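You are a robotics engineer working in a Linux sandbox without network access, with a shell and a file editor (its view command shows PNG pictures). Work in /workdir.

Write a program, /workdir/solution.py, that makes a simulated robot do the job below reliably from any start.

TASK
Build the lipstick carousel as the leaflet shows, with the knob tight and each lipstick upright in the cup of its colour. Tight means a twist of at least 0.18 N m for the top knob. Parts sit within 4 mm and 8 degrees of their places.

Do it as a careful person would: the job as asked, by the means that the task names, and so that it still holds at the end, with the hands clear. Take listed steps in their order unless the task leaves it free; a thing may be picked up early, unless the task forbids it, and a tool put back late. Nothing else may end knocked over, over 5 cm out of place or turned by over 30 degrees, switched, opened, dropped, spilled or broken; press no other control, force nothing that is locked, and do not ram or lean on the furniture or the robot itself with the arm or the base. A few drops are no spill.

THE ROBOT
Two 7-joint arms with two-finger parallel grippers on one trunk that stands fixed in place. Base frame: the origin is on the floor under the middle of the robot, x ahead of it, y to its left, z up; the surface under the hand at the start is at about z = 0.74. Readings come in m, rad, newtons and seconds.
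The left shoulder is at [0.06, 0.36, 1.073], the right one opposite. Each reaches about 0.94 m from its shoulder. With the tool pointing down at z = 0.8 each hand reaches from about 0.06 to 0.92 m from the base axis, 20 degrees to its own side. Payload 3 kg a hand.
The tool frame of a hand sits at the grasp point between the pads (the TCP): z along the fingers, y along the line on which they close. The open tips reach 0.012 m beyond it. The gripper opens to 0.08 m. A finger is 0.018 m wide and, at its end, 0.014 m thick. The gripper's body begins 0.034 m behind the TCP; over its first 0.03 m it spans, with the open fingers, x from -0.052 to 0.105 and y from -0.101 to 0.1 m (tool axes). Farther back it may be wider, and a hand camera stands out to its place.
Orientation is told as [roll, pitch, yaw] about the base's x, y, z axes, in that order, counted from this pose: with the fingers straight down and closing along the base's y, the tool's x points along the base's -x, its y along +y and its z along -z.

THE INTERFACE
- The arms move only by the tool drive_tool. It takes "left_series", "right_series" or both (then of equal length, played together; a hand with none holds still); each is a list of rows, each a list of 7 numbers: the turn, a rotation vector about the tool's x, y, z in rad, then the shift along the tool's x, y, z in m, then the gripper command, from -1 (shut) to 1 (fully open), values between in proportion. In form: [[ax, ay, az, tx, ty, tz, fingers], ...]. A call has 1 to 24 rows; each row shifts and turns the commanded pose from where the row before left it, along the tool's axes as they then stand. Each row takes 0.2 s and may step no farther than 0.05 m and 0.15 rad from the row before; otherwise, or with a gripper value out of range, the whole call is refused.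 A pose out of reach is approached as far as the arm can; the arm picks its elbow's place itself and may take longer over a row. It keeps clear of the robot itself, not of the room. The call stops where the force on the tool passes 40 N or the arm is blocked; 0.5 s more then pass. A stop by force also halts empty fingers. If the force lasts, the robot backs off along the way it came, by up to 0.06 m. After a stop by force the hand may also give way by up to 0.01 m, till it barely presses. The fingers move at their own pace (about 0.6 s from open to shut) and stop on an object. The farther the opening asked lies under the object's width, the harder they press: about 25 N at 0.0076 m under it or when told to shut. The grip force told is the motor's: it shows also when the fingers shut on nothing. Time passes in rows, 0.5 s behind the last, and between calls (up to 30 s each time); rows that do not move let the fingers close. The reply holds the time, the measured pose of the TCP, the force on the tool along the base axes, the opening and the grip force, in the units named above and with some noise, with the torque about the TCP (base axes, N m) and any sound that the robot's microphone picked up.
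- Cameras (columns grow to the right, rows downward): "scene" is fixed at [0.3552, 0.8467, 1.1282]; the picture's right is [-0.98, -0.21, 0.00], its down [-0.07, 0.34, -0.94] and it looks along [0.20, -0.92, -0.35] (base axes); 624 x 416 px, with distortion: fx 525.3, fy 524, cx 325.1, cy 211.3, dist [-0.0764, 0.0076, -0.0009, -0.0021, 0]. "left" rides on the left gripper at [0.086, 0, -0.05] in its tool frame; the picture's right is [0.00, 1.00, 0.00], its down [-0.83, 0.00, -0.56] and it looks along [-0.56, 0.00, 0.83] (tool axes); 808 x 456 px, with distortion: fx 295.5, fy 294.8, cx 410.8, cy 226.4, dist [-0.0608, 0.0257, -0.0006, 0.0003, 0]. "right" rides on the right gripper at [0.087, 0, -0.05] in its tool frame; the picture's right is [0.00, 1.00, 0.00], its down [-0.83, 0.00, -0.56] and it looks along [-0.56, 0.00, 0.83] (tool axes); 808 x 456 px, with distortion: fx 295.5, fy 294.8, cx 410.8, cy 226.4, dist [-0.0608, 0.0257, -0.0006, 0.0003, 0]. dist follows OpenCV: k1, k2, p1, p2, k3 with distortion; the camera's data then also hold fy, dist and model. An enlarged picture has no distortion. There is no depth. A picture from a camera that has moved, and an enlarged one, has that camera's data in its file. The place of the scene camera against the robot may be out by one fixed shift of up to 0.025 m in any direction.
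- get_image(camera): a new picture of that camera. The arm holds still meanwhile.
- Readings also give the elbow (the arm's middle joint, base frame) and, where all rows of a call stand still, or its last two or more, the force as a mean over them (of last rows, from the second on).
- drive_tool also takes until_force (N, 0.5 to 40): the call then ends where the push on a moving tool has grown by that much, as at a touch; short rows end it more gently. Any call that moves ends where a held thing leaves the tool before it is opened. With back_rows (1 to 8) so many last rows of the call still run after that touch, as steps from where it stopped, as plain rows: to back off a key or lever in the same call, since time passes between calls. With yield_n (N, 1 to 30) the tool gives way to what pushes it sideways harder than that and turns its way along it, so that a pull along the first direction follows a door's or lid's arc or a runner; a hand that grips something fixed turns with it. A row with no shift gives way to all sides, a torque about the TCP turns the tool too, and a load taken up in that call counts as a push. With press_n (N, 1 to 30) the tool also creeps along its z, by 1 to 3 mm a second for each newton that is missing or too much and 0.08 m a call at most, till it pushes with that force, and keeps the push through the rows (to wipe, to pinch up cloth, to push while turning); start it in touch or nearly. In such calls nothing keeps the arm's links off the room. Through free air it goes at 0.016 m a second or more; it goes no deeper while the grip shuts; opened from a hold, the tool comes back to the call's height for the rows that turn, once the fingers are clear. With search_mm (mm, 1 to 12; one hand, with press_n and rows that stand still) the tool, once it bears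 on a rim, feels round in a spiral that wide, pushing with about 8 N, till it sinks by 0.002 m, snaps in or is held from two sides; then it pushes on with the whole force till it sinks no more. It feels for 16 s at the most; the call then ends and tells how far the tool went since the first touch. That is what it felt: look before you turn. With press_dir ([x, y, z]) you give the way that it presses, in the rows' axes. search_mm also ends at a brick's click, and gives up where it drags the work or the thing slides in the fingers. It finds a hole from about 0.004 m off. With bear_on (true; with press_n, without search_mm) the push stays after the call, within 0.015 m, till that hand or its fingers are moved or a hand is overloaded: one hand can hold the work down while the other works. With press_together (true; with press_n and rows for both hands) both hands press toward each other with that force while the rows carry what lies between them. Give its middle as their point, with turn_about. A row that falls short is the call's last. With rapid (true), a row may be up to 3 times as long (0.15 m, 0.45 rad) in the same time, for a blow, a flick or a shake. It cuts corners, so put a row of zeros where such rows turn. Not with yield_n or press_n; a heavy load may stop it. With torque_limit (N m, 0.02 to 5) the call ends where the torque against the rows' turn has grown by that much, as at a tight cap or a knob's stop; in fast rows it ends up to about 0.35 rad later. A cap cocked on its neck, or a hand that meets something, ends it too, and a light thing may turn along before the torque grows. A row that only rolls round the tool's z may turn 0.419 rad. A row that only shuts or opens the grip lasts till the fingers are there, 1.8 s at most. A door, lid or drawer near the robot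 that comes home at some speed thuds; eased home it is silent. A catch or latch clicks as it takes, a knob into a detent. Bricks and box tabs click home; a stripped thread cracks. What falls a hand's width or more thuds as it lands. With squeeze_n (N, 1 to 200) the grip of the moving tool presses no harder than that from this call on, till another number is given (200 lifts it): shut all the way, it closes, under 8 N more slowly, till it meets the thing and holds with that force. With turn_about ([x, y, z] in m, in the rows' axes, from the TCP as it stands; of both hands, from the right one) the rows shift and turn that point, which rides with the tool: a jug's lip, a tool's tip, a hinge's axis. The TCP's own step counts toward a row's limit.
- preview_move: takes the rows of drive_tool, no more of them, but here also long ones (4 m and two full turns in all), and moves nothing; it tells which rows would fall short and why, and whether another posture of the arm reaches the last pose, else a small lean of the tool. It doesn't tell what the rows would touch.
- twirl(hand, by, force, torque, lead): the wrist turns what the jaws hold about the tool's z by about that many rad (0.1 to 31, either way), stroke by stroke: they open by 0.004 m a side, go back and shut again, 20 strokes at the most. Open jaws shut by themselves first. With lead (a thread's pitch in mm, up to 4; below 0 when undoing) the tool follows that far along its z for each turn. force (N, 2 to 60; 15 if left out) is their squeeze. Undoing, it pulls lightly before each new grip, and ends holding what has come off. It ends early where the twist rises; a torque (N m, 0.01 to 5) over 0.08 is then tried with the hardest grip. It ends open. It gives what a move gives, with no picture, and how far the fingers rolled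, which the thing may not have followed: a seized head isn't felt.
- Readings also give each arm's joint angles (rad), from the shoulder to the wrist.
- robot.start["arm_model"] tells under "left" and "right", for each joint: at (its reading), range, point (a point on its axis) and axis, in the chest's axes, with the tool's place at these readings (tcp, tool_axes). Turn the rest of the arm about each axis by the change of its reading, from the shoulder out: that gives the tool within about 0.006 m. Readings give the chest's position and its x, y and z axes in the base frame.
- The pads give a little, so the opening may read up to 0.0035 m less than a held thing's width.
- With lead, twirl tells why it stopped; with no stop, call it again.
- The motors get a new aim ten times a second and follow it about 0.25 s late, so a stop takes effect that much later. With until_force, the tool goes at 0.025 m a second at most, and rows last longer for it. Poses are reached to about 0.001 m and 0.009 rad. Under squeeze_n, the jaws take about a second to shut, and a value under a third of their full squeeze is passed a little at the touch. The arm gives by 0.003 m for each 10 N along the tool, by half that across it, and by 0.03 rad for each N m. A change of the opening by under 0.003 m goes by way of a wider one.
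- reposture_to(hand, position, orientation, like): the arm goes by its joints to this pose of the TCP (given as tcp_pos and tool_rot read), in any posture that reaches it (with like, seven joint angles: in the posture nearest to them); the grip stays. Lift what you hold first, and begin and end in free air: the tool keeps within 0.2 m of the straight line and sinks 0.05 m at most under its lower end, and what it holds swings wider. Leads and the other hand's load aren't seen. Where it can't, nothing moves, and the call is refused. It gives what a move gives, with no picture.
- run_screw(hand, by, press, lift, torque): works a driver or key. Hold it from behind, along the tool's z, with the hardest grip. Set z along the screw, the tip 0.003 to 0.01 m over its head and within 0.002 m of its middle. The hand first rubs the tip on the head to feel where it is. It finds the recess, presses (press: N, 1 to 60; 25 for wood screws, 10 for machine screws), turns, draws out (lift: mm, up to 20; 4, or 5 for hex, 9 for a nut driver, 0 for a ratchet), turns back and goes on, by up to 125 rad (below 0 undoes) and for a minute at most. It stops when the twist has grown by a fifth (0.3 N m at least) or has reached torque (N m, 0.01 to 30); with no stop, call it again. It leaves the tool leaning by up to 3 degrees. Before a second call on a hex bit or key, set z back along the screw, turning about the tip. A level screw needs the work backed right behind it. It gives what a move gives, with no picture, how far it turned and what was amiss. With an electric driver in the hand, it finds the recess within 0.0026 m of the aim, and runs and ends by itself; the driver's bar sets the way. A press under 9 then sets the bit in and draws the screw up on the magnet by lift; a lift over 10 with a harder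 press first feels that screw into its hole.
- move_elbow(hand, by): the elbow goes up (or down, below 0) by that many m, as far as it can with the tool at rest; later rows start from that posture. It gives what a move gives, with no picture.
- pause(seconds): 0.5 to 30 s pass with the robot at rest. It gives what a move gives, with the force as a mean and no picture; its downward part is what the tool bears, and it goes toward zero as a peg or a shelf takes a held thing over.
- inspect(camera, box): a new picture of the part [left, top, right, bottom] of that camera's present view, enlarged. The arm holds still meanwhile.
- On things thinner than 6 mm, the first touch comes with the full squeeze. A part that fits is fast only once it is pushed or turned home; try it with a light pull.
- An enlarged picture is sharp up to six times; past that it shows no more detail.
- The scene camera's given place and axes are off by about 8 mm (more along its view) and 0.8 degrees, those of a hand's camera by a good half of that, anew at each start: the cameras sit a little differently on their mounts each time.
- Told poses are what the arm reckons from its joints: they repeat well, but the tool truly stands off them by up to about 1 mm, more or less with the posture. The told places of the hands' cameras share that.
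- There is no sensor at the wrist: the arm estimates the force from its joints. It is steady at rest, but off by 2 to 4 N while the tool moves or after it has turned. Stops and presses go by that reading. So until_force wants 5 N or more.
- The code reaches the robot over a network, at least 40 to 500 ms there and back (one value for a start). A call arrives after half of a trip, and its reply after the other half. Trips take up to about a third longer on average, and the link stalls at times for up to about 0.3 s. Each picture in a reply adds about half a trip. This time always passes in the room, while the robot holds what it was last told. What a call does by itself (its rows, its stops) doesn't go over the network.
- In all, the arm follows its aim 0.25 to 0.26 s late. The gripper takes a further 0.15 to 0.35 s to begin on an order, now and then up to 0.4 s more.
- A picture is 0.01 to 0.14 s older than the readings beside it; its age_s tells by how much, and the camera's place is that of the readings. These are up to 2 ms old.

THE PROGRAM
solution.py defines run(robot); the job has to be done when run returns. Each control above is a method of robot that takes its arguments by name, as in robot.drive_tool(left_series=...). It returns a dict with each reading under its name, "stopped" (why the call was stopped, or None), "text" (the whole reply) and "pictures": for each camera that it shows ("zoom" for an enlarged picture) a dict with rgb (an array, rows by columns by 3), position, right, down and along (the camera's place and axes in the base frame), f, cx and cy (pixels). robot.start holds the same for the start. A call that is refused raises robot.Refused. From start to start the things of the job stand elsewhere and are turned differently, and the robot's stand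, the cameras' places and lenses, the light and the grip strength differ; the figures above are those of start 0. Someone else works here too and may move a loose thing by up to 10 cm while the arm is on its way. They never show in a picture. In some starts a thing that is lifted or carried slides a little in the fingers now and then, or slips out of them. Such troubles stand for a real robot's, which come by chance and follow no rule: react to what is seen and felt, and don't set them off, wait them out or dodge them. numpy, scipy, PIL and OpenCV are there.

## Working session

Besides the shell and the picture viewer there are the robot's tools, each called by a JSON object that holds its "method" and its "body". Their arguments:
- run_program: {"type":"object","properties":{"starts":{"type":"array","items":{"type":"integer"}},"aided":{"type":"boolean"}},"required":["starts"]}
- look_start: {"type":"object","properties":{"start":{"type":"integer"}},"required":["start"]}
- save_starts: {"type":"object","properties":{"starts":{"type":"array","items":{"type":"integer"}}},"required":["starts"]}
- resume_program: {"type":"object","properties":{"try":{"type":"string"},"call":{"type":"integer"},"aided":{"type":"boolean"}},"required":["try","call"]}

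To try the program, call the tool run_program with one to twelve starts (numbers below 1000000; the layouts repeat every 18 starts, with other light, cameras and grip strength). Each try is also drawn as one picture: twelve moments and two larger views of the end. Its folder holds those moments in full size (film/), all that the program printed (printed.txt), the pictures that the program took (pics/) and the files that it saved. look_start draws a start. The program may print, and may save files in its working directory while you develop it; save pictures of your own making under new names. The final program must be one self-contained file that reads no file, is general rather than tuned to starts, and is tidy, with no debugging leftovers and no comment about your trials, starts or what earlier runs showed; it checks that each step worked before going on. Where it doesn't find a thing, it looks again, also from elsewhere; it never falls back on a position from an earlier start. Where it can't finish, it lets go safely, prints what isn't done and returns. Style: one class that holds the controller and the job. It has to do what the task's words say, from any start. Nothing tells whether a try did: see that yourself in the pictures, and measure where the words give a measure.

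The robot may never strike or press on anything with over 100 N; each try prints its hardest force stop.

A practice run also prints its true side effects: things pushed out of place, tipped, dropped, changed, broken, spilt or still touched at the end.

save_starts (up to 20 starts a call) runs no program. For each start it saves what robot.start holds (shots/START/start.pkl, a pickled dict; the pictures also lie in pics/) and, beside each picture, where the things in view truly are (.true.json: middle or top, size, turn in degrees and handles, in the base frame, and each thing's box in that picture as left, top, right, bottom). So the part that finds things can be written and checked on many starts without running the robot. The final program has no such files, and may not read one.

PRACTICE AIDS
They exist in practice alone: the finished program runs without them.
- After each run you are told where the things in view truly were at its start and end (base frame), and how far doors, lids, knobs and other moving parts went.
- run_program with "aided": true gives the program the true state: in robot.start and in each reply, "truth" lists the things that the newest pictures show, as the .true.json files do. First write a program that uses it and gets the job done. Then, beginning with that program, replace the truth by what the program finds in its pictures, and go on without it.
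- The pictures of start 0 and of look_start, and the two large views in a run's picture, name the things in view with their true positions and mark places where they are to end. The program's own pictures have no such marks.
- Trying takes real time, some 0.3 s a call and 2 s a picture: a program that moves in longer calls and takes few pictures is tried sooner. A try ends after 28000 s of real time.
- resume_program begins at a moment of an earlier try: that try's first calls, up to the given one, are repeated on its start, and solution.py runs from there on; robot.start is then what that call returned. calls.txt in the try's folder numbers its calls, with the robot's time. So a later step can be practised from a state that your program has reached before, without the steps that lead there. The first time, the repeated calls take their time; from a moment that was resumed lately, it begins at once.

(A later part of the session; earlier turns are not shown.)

{"method": "resume_program", "body": {"try": "028_start253", "call": 113}}

```text
start 253: the program ran to its end; ended at 233 s after 3 calls; force stops 0; side effects: ca lower is still touched; ca base is still touched; picture: runs/029_start253/film.png
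truly, at the start (base frame, m): carousel base middle [0.493, 0.13, 0.822], turned -142.0 degrees; divider middle [0.493, -0.28, 0.766], turned -90.0 degrees; divider middle [0.531, -0.28, 0.766], turned -90.0 degrees; divider middle [0.569, -0.28, 0.766], turned -90.0 degrees; divider middle [0.607, -0.28, 0.766], turned -90.0 degrees; new red lipstick middle [0.516, -0.377, 0.776], turned 51.0 degrees; new orange lipstick middle [0.664, -0.395, 0.776], turned -129.0 degrees; new beige lipstick middle [0.711, 0.003, 0.776], turned 69.0 degrees; new pink lipstick middle [0.741, -0.211, 0.776], turned -180.0 degrees; new purple lipstick middle [0.723, -0.13, 0.776], turned 126.0 degrees; new brown lipstick middle [0.56, -0.056, 0.776], turned 52.0 degrees; thrust bearing middle [0.646, -0.011, 0.744], turned 68.0 degrees; large pink turntable middle [0.556, 0.391, 0.768], turned -90.0 degrees; spacer sleeve middle [0.556, -0.007, 0.751], turned -44.0 degrees; thrust bearing middle [0.826, 0.338, 0.744], turned 73.0 degrees; small cream turntable middle [0.533, -0.158, 0.766], turned -70.0 degrees
truly, at the end (base frame, m): carousel base middle [0.495, 0.129, 0.822], turned -142.0 degrees; divider middle [0.493, -0.28, 0.766], turned -90.0 degrees; divider middle [0.531, -0.28, 0.766], turned -90.0 degrees; divider middle [0.569, -0.28, 0.766], turned -90.0 degrees; divider middle [0.607, -0.28, 0.766], turned -90.0 degrees; new red lipstick middle [0.516, -0.377, 0.776], turned 51.0 degrees; new orange lipstick middle [0.664, -0.395, 0.776], turned -129.0 degrees; new beige lipstick middle [0.711, 0.003, 0.776], turned 69.0 degrees; new pink lipstick middle [0.741, -0.211, 0.776], turned -180.0 degrees; new purple lipstick middle [0.723, -0.13, 0.776], turned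 126.0 degrees; new brown lipstick middle [0.56, -0.056, 0.776], turned 52.0 degrees; thrust bearing middle [0.646, -0.011, 0.744], turned 68.0 degrees; large pink turntable middle [0.495, 0.129, 0.852], turned -135.0 degrees; spacer sleeve middle [0.556, -0.007, 0.751], turned -44.0 degrees; thrust bearing middle [0.495, 0.129, 0.762], turned -105.0 degrees; small cream turntable middle [0.533, -0.158, 0.766], turned -70.0 degrees
226.5 left [0.4958, 0.132, 0.926] [-0.005, -0.007, -0.953] [-1.5, -3.0, 0.2] 0.0302 stopped in row 10 (left hand): the force on the tool changed by as much as was asked; the commanded pose now lies on the row's line, as far along as the tool got ["left joints allow a turn about the tool's z of: [3.142, -2.443]", "stopped in row 10 (left hand): the force on the tool changed by as much as was asked; the commanded pose now lies on the row's line, as far along as the tool got"] []
232.9 left [0.4948, 0.1296, 0.8692] [0.014, -0.005, -0.956] [0.8, -2.5, 1.3] 0.0302 stopped in row 3 (left hand): it sank and bears again, or is held from two sides; the commanded pose is now the measured one ["left joints allow a turn about the tool's z of: [3.84, -2.618]", 'the left tool went since the first touch: [-0.0009, -0.0018, -0.0561]', 'stopped in row 3 (left hand): it sank and bears again, or is held from two sides; the commanded pose is now the measured one'] []
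```

{"method": "resume_program", "body": {"try": "028_start263", "call": 156}}

```text
start 263: the program ran to its end; ended at 340 s after 3 calls; force stops 0; side effects: ca divider3 is still touched; picture: runs/030_start263/film.png
truly, at the start (base frame, m): carousel base middle [0.603, 0.084, 0.822], turned 80.0 degrees; divider middle [0.505, -0.275, 0.766], turned -89.0 degrees; divider middle [0.543, -0.274, 0.766], turned -89.0 degrees; divider middle [0.581, -0.273, 0.766], turned -89.0 degrees; divider middle [0.619, -0.272, 0.766], turned -89.0 degrees; new red lipstick middle [0.445, 0.024, 0.776], turned -114.0 degrees; new orange lipstick middle [0.485, 0.076, 0.776], turned -61.0 degrees; new beige lipstick middle [0.592, -0.363, 0.776], turned 82.0 degrees; new pink lipstick middle [0.543, -0.371, 0.776], turned -96.0 degrees; new purple lipstick middle [0.676, 0.197, 0.776], turned -80.0 degrees; new brown lipstick middle [0.698, -0.05, 0.776], turned 18.0 degrees; thrust bearing middle [0.758, 0.427, 0.744], turned 61.0 degrees; large pink turntable middle [0.502, 0.379, 0.768], turned -87.0 degrees; spacer sleeve middle [0.472, 0.147, 0.751], turned -95.0 degrees; thrust bearing middle [0.499, -0.032, 0.744], turned 37.0 degrees; small cream turntable middle [0.543, -0.152, 0.766], turned -69.0 degrees
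truly, at the end (base frame, m): carousel base middle [0.603, 0.085, 0.822], turned 80.0 degrees; divider middle [0.638, 0.055, 0.791], turned -42.0 degrees; divider middle [0.634, 0.121, 0.791], turned 48.0 degrees; divider middle [0.567, 0.117, 0.791], turned 138.0 degrees; divider middle [0.571, 0.052, 0.811], turned -128.0 degrees; new red lipstick middle [0.445, 0.024, 0.776], turned -114.0 degrees; new orange lipstick middle [0.485, 0.076, 0.776], turned -61.0 degrees; new beige lipstick middle [0.592, -0.363, 0.776], turned 82.0 degrees; new pink lipstick middle [0.543, -0.371, 0.776], turned -96.0 degrees; new purple lipstick middle [0.676, 0.197, 0.776], turned -80.0 degrees; new brown lipstick middle [0.698, -0.05, 0.776], turned 18.0 degrees; large pink turntable middle [0.603, 0.085, 0.789], turned -42.0 degrees; spacer sleeve middle [0.472, 0.147, 0.751], turned -95.0 degrees; thrust bearing middle [0.499, -0.032, 0.744], turned 37.0 degrees; small cream turntable middle [0.542, -0.152, 0.766], turned -69.0 degrees; black collar middle [0.555, 0.533, 0.744], turned 0.0 degrees
335.3 right [0.5593, 0.0371, 0.8448] [0.0, -0.009, 0.901] [-1.7, -1.8, 0.5] 0.0033 stopped in row 5 (right hand): the force on the tool changed by as much as was asked; the commanded pose now lies on the row's line, as far along as the tool got ["right joints allow a turn about the tool's z of: [2.793, -4.014]", "stopped in row 5 (right hand): the force on the tool changed by as much as was asked; the commanded pose now lies on the row's line, as far along as the tool got"] []
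339.0 right [0.558, 0.0359, 0.8234] [-0.005, -0.033, 0.904] [-1.4, -2.2, -1.4] 0.0033 stopped in row 3 (right hand): it sank and bears again, or is held from two sides; the commanded pose is now the measured one ["right joints allow a turn about the tool's z of: [2.793, -4.014]", 'the right tool went since the first touch: [-0.0014, -0.0009, -0.0207]', 'stopped in row 3 (right hand): it sank and bears again, or is held from two sides; the commanded pose is now the measured one'] []
```

```bash
cd /workdir && cat my/w1.log
```

```text
0 127
[[ -7.28  -1.14  -3.25 -13.87 -13.19 -12.05   0.3    0.38]
 [ -3.11  -0.39  -2.06  -5.55  -6.    -5.81   0.41   0.48]
 [ -0.67  -0.1   -0.84  -1.74   1.38   0.14   0.51   0.53]
 [ -0.13   0.17  -0.21   3.68   4.75   5.19   0.62   0.63]
 [  0.61   0.44   0.24   9.46  10.53   9.76   0.68   0.7 ]
 [  1.56   0.96   0.83  14.29  61.26  19.05   0.75   0.76]
 [  2.83   1.55   2.24  18.17  74.36  51.29   0.8    0.78]]
1 127
[[ -3.99  -2.35  -3.58 -11.27 -33.37 -25.02   0.41   0.28]
 [ -2.6   -0.69  -2.87  -6.26 -10.92 -14.99   0.48   0.35]
 [ -1.05  -0.15  -1.85  -1.11  -4.32  -4.4    0.55   0.42]
 [ -0.14   0.19  -0.5    3.19   6.97   3.36   0.62   0.52]
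 [  0.81   0.5    0.11   9.62  22.96  11.56   0.69   0.58]
 [  3.05   0.91   0.63  14.37  61.39  28.27   0.74   0.66]
 [  4.01   1.59   2.46  23.59 123.13  62.82   0.83   0.75]]
025_start200 142 1 [ -1.26   0.91  -0.46   8.19  -5.99 -20.3    0.69   0.6 ]
025_start201 96 1 [-1.43  0.06 -0.93  4.85  8.1   8.3   0.6   0.55]
025_start202 74 1 [ 4.01 -2.17  0.54 23.59 21.41 46.63  0.5   0.66]
025_start204 101 0 [ 1.9   0.44  2.13 -0.41 64.9   2.86  0.54  0.53]
025_start204 101 1 [ 1.38  0.62  1.73  0.36 64.3  -4.53  0.58  0.43]
025_start205 99 0 [-2.62  0.43 -0.08  4.41  8.24  3.    0.47  0.63]
025_start205 122 0 [-5.58 -0.29 -0.08  5.29  5.97 17.41  0.48  0.65]
025_start205 146 0 [-5.44  0.26  0.74  3.3  74.36 -8.    0.49  0.63]
025_start205 171 0 [-7.28  0.33 -0.71  1.44  7.06  5.16  0.56  0.62]
025_start205 99 1 [-3.06  0.59 -0.27  4.39 10.14 -1.49  0.44  0.57]
025_start205 122 1 [-3.99 -0.78  0.42  6.22  6.98 35.23  0.44  0.61]
025_start205 146 1 [ -2.15   0.78   0.13  -0.35  61.84 -25.02   0.51   0.43]
025_start205 171 1 [-2.47  0.27 -0.41  1.23 -5.4   5.94  0.41  0.42]
025_start213 105 0 [ -1.95   0.33  -1.2  -13.87  -8.42  11.01   0.8    0.38]
025_start213 105 1 [ -1.52   0.15  -1.29 -11.27 -12.    16.88   0.76   0.38]
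025_start213 150 1 [ 0.7  -0.4  -3.27  3.34 16.61 26.31  0.7   0.6 ]
026_start218 139 0 [ 1.18 -0.63  0.12  5.76 -0.97 27.93  0.57  0.52]
026_start218 95 1 [-1.46  0.2  -0.45 -2.08 20.4  -5.18  0.65  0.35]
026_start221 103 1 [ 1.76  0.47 -2.14 10.05 54.89  7.13  0.73  0.46]
026_start225 92 0 [0.2  0.09 0.44 5.88 4.11 5.19 0.44 0.6 ]
026_start225 113 0 [ 0.97 -0.15 -0.21 -0.42 12.91 22.41  0.36  0.6 ]
026_start225 134 0 [ 1.08 -0.08  0.31 -2.6  11.63 17.03  0.34  0.62]
026_start225 167 0 [ 1.46 -0.51  0.05  7.56 16.07 18.29  0.3   0.62]
026_start225 92 1 [-0.1   0.23 -0.24  5.42 29.47  0.04  0.58  0.42]
026_start225 113 1 [-0.28  0.24 -0.61  2.08  4.83  8.09  0.56  0.51]
026_start225 134 1 [-0.56  0.46 -0.23  0.08  3.8  -1.99  0.56  0.52]
026_start225 167 1 [-0.39  0.07 -0.5   9.43  8.27 -0.73  0.61  0.53]
026_start226 136 1 [-1.9   0.11 -0.63  1.6   5.69  1.74  0.61  0.51]
026_start229 75 1 [  2.73   0.06   0.12  -2.17 -10.61   9.61   0.56   0.43]
026_start247 78 1 [  2.92   0.81  -0.69  -0.01  -6.32 -16.79   0.52   0.49]
028_start252 140 0 [-1.51  0.03 -1.27  1.45  3.02  6.01  0.6   0.64]
028_start252 140 1 [-1.21 -0.15 -1.31  1.92 -0.64 11.66  0.66  0.57]
028_start253 188 0 [ 2.15  0.04  2.24  8.03 67.37 -2.88  0.63  0.57]
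028_start253 188 1 [ 2.62 -0.17  2.46 10.48 61.75  3.32  0.64  0.49]
028_start254 114 1 [-1.57  0.27 -0.42  5.42  5.46 -7.66  0.6   0.49]
028_start256 94 1 [ 2.31 -0.17 -0.44  1.32 15.19 36.69  0.58  0.56]
028_start256 114 1 [-1.2   0.87 -0.97 -0.63  7.19  2.09  0.6   0.57]
028_start259 116 1 [ 1.28  0.28 -2.17  6.09 23.25  7.56  0.67  0.48]
028_start260 102 0 [-3.28  1.47 -1.14 11.03  2.02  4.35  0.77  0.6 ]
028_start260 125 0 [-3.06  1.35 -0.17 12.78 11.9   6.04  0.73  0.59]
028_start260 145 0 [-2.93  1.55 -0.42  4.24  4.27  3.94  0.73  0.72]
028_start260 102 1 [  2.2   -2.35  -2.19   6.34 123.13   4.94   0.67   0.28]
028_start260 125 1 [-3.25  1.38 -0.58 12.35 17.89  5.79  0.69  0.46]
028_start260 145 1 [-3.17  1.59 -0.82  3.51 11.3   3.19  0.67  0.55]
028_start261 120 0 [-1.42 -0.26  0.33  9.86  4.13  2.03  0.45  0.78]
028_start261 142 0 [ 2.83 -0.22  1.83 14.25 72.88  6.58  0.54  0.77]
028_start261 100 1 [ -1.49   0.49  -0.01   0.55  -0.84 -14.48   0.62   0.62]
028_start261 120 1 [-1.67 -0.17  0.23  9.62  2.62 -1.03  0.59  0.68]
028_start261 142 1 [ 3.48 -0.5   2.15 14.26 61.28 15.48  0.56  0.7 ]
028_start263 96 0 [-0.44  0.26 -0.15 -7.45 -1.47  5.72  0.65  0.55]
028_start263 115 0 [ 0.79 -0.02  0.03 -0.46 11.25  9.39  0.62  0.52]
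028_start263 134 0 [ 0.17  0.17  0.04 -1.89  6.82 12.35  0.67  0.63]
028_start263 153 0 [ 2.62 -1.14  0.96 -1.65  4.05 51.29  0.37  0.59]
028_start263 96 1 [ 0.7  -0.29  0.13 -6.07 -2.31 23.61  0.62  0.52]
028_start263 115 1 [ 0.57  0.07 -0.08 -0.36 12.03  6.32  0.71  0.43]
028_start263 134 1 [ 3.61 -1.18  0.95  0.52 -1.7  62.82  0.55  0.62]
028_start263 153 1 [ 0.68 -0.28 -0.14 -1.11 18.33 20.38  0.66  0.52]
028_start265 75 1 [  3.55  -0.05   0.22  -6.24 -33.37  16.06   0.52   0.55]

real	0m53.742s
user	1m42.982s
sys	0m1.575s
```

```bash
cd /workdir && ls && wc -l src/*.py && cat build.sh && cat src/00_head.py src/35_plan.py
```

```text
build.sh
dev
log.txt
my
pics
runs
shots
solution.py
src
start0
   85 src/00_head.py
  174 src/10_shapes.py
  292 src/20_vision.py
  179 src/30_search.py
  161 src/35_plan.py
  767 src/40_job.py
 1658 total
#!/bin/sh
# ./build.sh -> solution.py with logging;  ./build.sh final -> clean solution.py
cd /workdir && cat src/[0-9]*.py dev/devtools.py > dev/sol.py
if [ "$1" = final ]; then cat src/[0-9]*.py | grep -v '#dev$' > solution.py; else cp dev/sol.py solution.py; fi
"""Builds the lipstick carousel of the leaflet with two arms and their hand cameras.

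Every part has a simple model (tubes, boxes and their edges). The models are fitted to the
pictures to find the parts, to calibrate the cameras, to see how a part sits in the fingers
and to check that it has reached its place. Poses are 4 x 4 matrices in the base frame.
"""
from contextlib import suppress
from functools import cache
from heapq import heappop, heappush
from itertools import chain, islice, pairwise, product
from types import SimpleNamespace as Record

import cv2
import numpy as np
from numpy.linalg import inv, norm
from scipy.linalg import block_diag
from scipy.optimize import linear_sum_assignment
from scipy.spatial.transform import Rotation

MM = 0.001
TURN = 2 * np.pi
TABLE, TRAY, TRAY_RIM = 0.74, 0.745, 0.749
WORK_AREA = np.array([(0.18, 1.04), (-0.66, 0.66)])
UP = np.array([0.0, 0.0, 1.0])
DOWN = np.diag([-1.0, 1.0, -1.0, 1.0])  # the tool with its fingers straight down
SHADES = ("red", "orange", "beige", "pink", "purple", "brown")  # the cups, anticlockwise


# ---------------------------------------------------------------------------- geometry

def pose(position=(0, 0, 0), turn=(0, 0, 0)):
    frame = np.eye(4)
    frame[:3, :3] = cv2.Rodrigues(np.array(turn, float))[0]
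    frame[:3, 3] = position
    return frame


def spin(angle):
    return pose(turn=angle * UP)


def raised(frame, height):
    return pose(height * UP) @ frame


def carried(frame, points):
    return np.asarray(points) @ frame[:3, :3].T + frame[:3, 3]


def turn_of(frame):
    return Rotation.from_matrix(frame[:3, :3]).as_rotvec()


def yaw_of(frame):
    return np.arctan2(frame[1, 0], frame[0, 0])


def lean_of(frame):
    return np.arccos(np.clip(frame[2, 2], -1, 1))


def is_lying(thing):
    return lean_of(thing.pose) > TURN / 8


def wrapped(angle, period=TURN):
    return (angle + period / 2) % period - period / 2


def nudged(frame, step):
    """The frame shifted by step[:3] and turned about its origin by step[3:], in base axes."""
    result = pose(turn=step[3:]) @ frame
    result[:3, 3] = frame[:3, 3] + step[:3]
    return result


def among(thing, things):
    return any(thing is other for other in things)


def spaced(low, high, pitch, least=1):
    count = max(least, int(round((high - low) / pitch)))
    return low + (np.arange(count) + 0.5) * (high - low) / count


# ---------------------------------------------------------------------------- planning

CHART = np.array([(0.0, 1.25), (-0.85, 0.85)])
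FOLDED, STRETCHED = 0.19, 0.715  # how near and how far the wrist gets from the shoulder
TWIST = 2.78  # of the last joint, either way from the middle of its range

# Where a part is gripped: how far off its middle, the fingertips' height on it, its width (mm).
GRIPS = {"bearing": (0, 1.5, 39.6), "large turntable": (0, 29, 30), "divider": (20, 23.5, 4),
         "lying divider": (0, 18, 62), "sleeve": (0, 6, 23.6), "small turntable": (0, 26.5, 24),
         "washer": (0, 1.5, 29.6), "knob": (0, 2, 26),
         **{shade + " lipstick": (0, 55, 18.5) for shade in SHADES}}


def grip_on(thing):
    sizes = GRIPS.get("lying " * bool(is_lying(thing)) + thing.name, GRIPS[thing.name])
    return Record(**dict(zip(("offset", "tips", "width"), np.multiply(sizes, MM))))


def cells(points):
    limits = np.round(np.ptp(CHART, axis=1) / MM)
    return tuple(((points[:, :2] - CHART[:, 0]) / MM + 0.5).clip(0, limits).astype(int).T)


def relief(things, wide=False):
    """Map of the heights of the table and the things, which are a little or much widened."""
    heights = np.full(np.add(cells(CHART.T[1:]), 1).ravel(), TABLE - MM, np.float32)
    for thing in things:
        points = carried(thing.pose, thing.shape.cloud)
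        np.maximum.at(heights, cells(points), points[:, 2])
    brush = np.ones((41, 41)) if wide else cv2.getStructuringElement(cv2.MORPH_ELLIPSE, (5, 5))
    return cv2.dilate(heights, np.uint8(brush))


def wrist_frame(arm, position, axis):
    """The frame with this origin and z axis whose x axis points back along the forearm."""
    across = np.cross(axis, arm.shoulder - position)
    axes = np.c_[np.cross(across, axis), across, axis]
    return np.vstack([np.c_[axes / norm(axes, axis=0), position], (0, 0, 0, 1)])


def posture(arm, tool):
    """How far an arm is stretched and its last joint twisted for a pose of the tool."""
    frame = wrist_frame(arm, tool[:3, 3], tool[:3, 2])
    return (norm(carried(frame, (0.088, 0, -0.208)) - arm.shoulder),
            wrapped(yaw_of(inv(frame) @ tool) - arm.side * TURN / 8))


def between(arm, start, goal, share):
    """A pose on the way from start to goal, turned the way round that the wrist allows."""
    blend = (1 - share) * start + share * goal
    twist = (1 - share) * posture(arm, start)[1] + share * posture(arm, goal)[1]
    return wrist_frame(arm, blend[:3, 3], blend[:3, 2]) @ spin(twist + arm.side * TURN / 8)


def intrusion(heights, arm, tool, opening, margin=0, load=()):
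    """How deep a hand, its wrist and its load reach into a relief; below 0 where they are clear."""
    points = np.vstack([
        carried(tool, np.vstack([gripper(round(opening / MM), margin).cloud, *load])),
        carried(wrist_frame(arm, tool[:3, 3], tool[:3, 2]), wrist(arm.side, margin))])
    return (heights[cells(points)] - points[:, 2]).max()


def strain(arm, tool):
    """Cost of a pose for an arm, infinite where it is out of reach."""
    stretch, twist = posture(arm, tool)
    twist = abs(twist) + 15 * max(0.245 - stretch, 0)  # a tight fold turns the forearm aside
    if not FOLDED + 0.03 < stretch < STRETCHED or twist > TWIST or tool[2, 2] > -0.55:
        return np.inf
    return 80 * max(stretch - 0.69, 0.245 - stretch, 0) + 0.1 * twist + 3 * max(twist - 2.4, 0)


def crowding(heights, arm, tool, opening):
    """Cost of a pose by how near the hand comes to things, infinite where it meets one."""
    for margin, cost in ((12, 0), (6, 0.4), (3, 1.2), (0, 3)):
        if intrusion(heights, arm, tool, opening, margin) <= 0:
            return cost
    return np.inf


def clutter_cost(clutter, thing, tool, opening):
    """Cost of fingertips that shut near the table where the pictures show a rim or a peg."""
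    middle, gap = carried(inv(tool) @ thing.pose, thing.shape.middle)[1], grip_on(thing).width / 2
    tips = carried(tool, [(x, y, 0.012) for x in spaced(-0.014, 0.014, GRID)
                          for y in spaced(-opening / 2 - 0.02, opening / 2 + 0.02, GRID)
                          if abs(y - middle) > gap + 0.008])
    edges = sample(clutter, (tips[:, :2] - WORK_AREA[:, 0]) / GRID)
    return 14 * np.mean(edges ** 2) * (tips[:, 2].min() < TABLE + 0.014)


def repeat_cost(thing, tool):
    """Cost of a pose that is like those in which the hand has failed with a thing."""
    cosines = [(tool * failed).sum(0) for failed in thing.failures
               if norm((tool - failed)[:2, 3]) < 0.03]
    return sum(max(x, 0) ** 8 + 2 * y ** 8 for x, y, *_ in cosines)


def holds(thing, grip):
    """Yields the poses that the tool may have on a thing, each with a cost."""
    yaws, fall = np.radians(range(0, 360, 180 if grip.offset else 5)), 0
    if is_lying(thing):
        yaws, fall = [np.arctan2(-thing.pose[2, 1], -thing.pose[2, 0])], TURN / 4
    tilts = np.radians([0, 6, -6, 12, -12, 20, -20, 28, 35, 40, 45, 50, 55])
    for x, yaw, tilt in product({grip.offset, -grip.offset}, yaws, tilts):
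        for short in {0, 0.01 * np.sin(tilt) * (tilt - fall > 0.4 and thing.shape.height > 0.02)}:
            hold = pose((x, 0, 0), yaw * UP) @ pose((short, 0, 0), (0, tilt - fall, 0)) @ DOWN
            yield 5 * abs(tilt) + 100 * short, raised(hold, grip.tips - lowest_tip(hold))


def lowest_tip(tool):
    return carried(tool, [(-0.009, 0, 0.012), (0.009, 0, 0.012)])[:, 2].min()


def is_squat(thing):
    return thing.shape.height < 0.03


def approaches(thing, grip):
    """Costs and openings with which the fingers may come down, and how the tool stands off:
    a squat part in a tight corner can be swept in by one finger as they shut.
    """
    sweeps = [(3 + abs(share), 0.08, pose((0, share * (0.037 - grip.width / 2), 0)))
              for share in (-1, -0.5, 0.5, 1) if is_squat(thing)]
    return [(0, grip.width + 0.014, np.eye(4)), (0.5, grip.width + 0.008, np.eye(4)), *sweeps]


def release_opening(grip):
    return grip.width + 0.007


def fall_height(heights, arm, tool, grip):
    """How far above its seat a thing has to be let go for the hand to keep clear."""
    opening = release_opening(grip)
    return max(intrusion(heights, arm, tool, opening) > 0 and
               intrusion(heights, arm, tool, opening, 3), 0)


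def cheapest(options):
    """Each option yields its costs one by one and returns a plan; only the leading one is
    worked on. The result's cost is infinite where no option is possible.
    """
    queue = [(0, number, option) for number, option in enumerate(options)]
    while queue[0][0] < np.inf:
        cost, number, option = heappop(queue)
        try:
            heappush(queue, (cost + next(option), number, option))
        except StopIteration as end:
            return Record(cost=cost, **end.value)
    return Record(cost=np.inf)


def free_spot(thing, others, bare):
    """A bare spot on the table, with room for a hand and in easy reach."""
    spots = np.array(list(product(*(spaced(*limits, 0.01) for limits in WORK_AREA))))
    heights = relief([other for other in others if other is not thing]) - TABLE
    room = [cv2.distanceTransform(np.uint8(heights < level), cv2.DIST_L2, 3)[cells(spots)] / need
            for level, need in ((0, 70), (0.04, 130), (0.1, 220))]
    room.append(sample(cv2.distanceTransform(np.uint8(bare), cv2.DIST_L2, 3),
                       (spots - WORK_AREA[:, 0]) / GRID)[:, 0] * GRID / 0.05)
    handy = (0.55, np.copysign(0.3, thing.pose[1, 3]))
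    merit = np.min(room, axis=0).clip(max=1) - 0.6 * norm(spots - handy, axis=1)
    return pose((*spots[np.argmax(merit)], TABLE))
```

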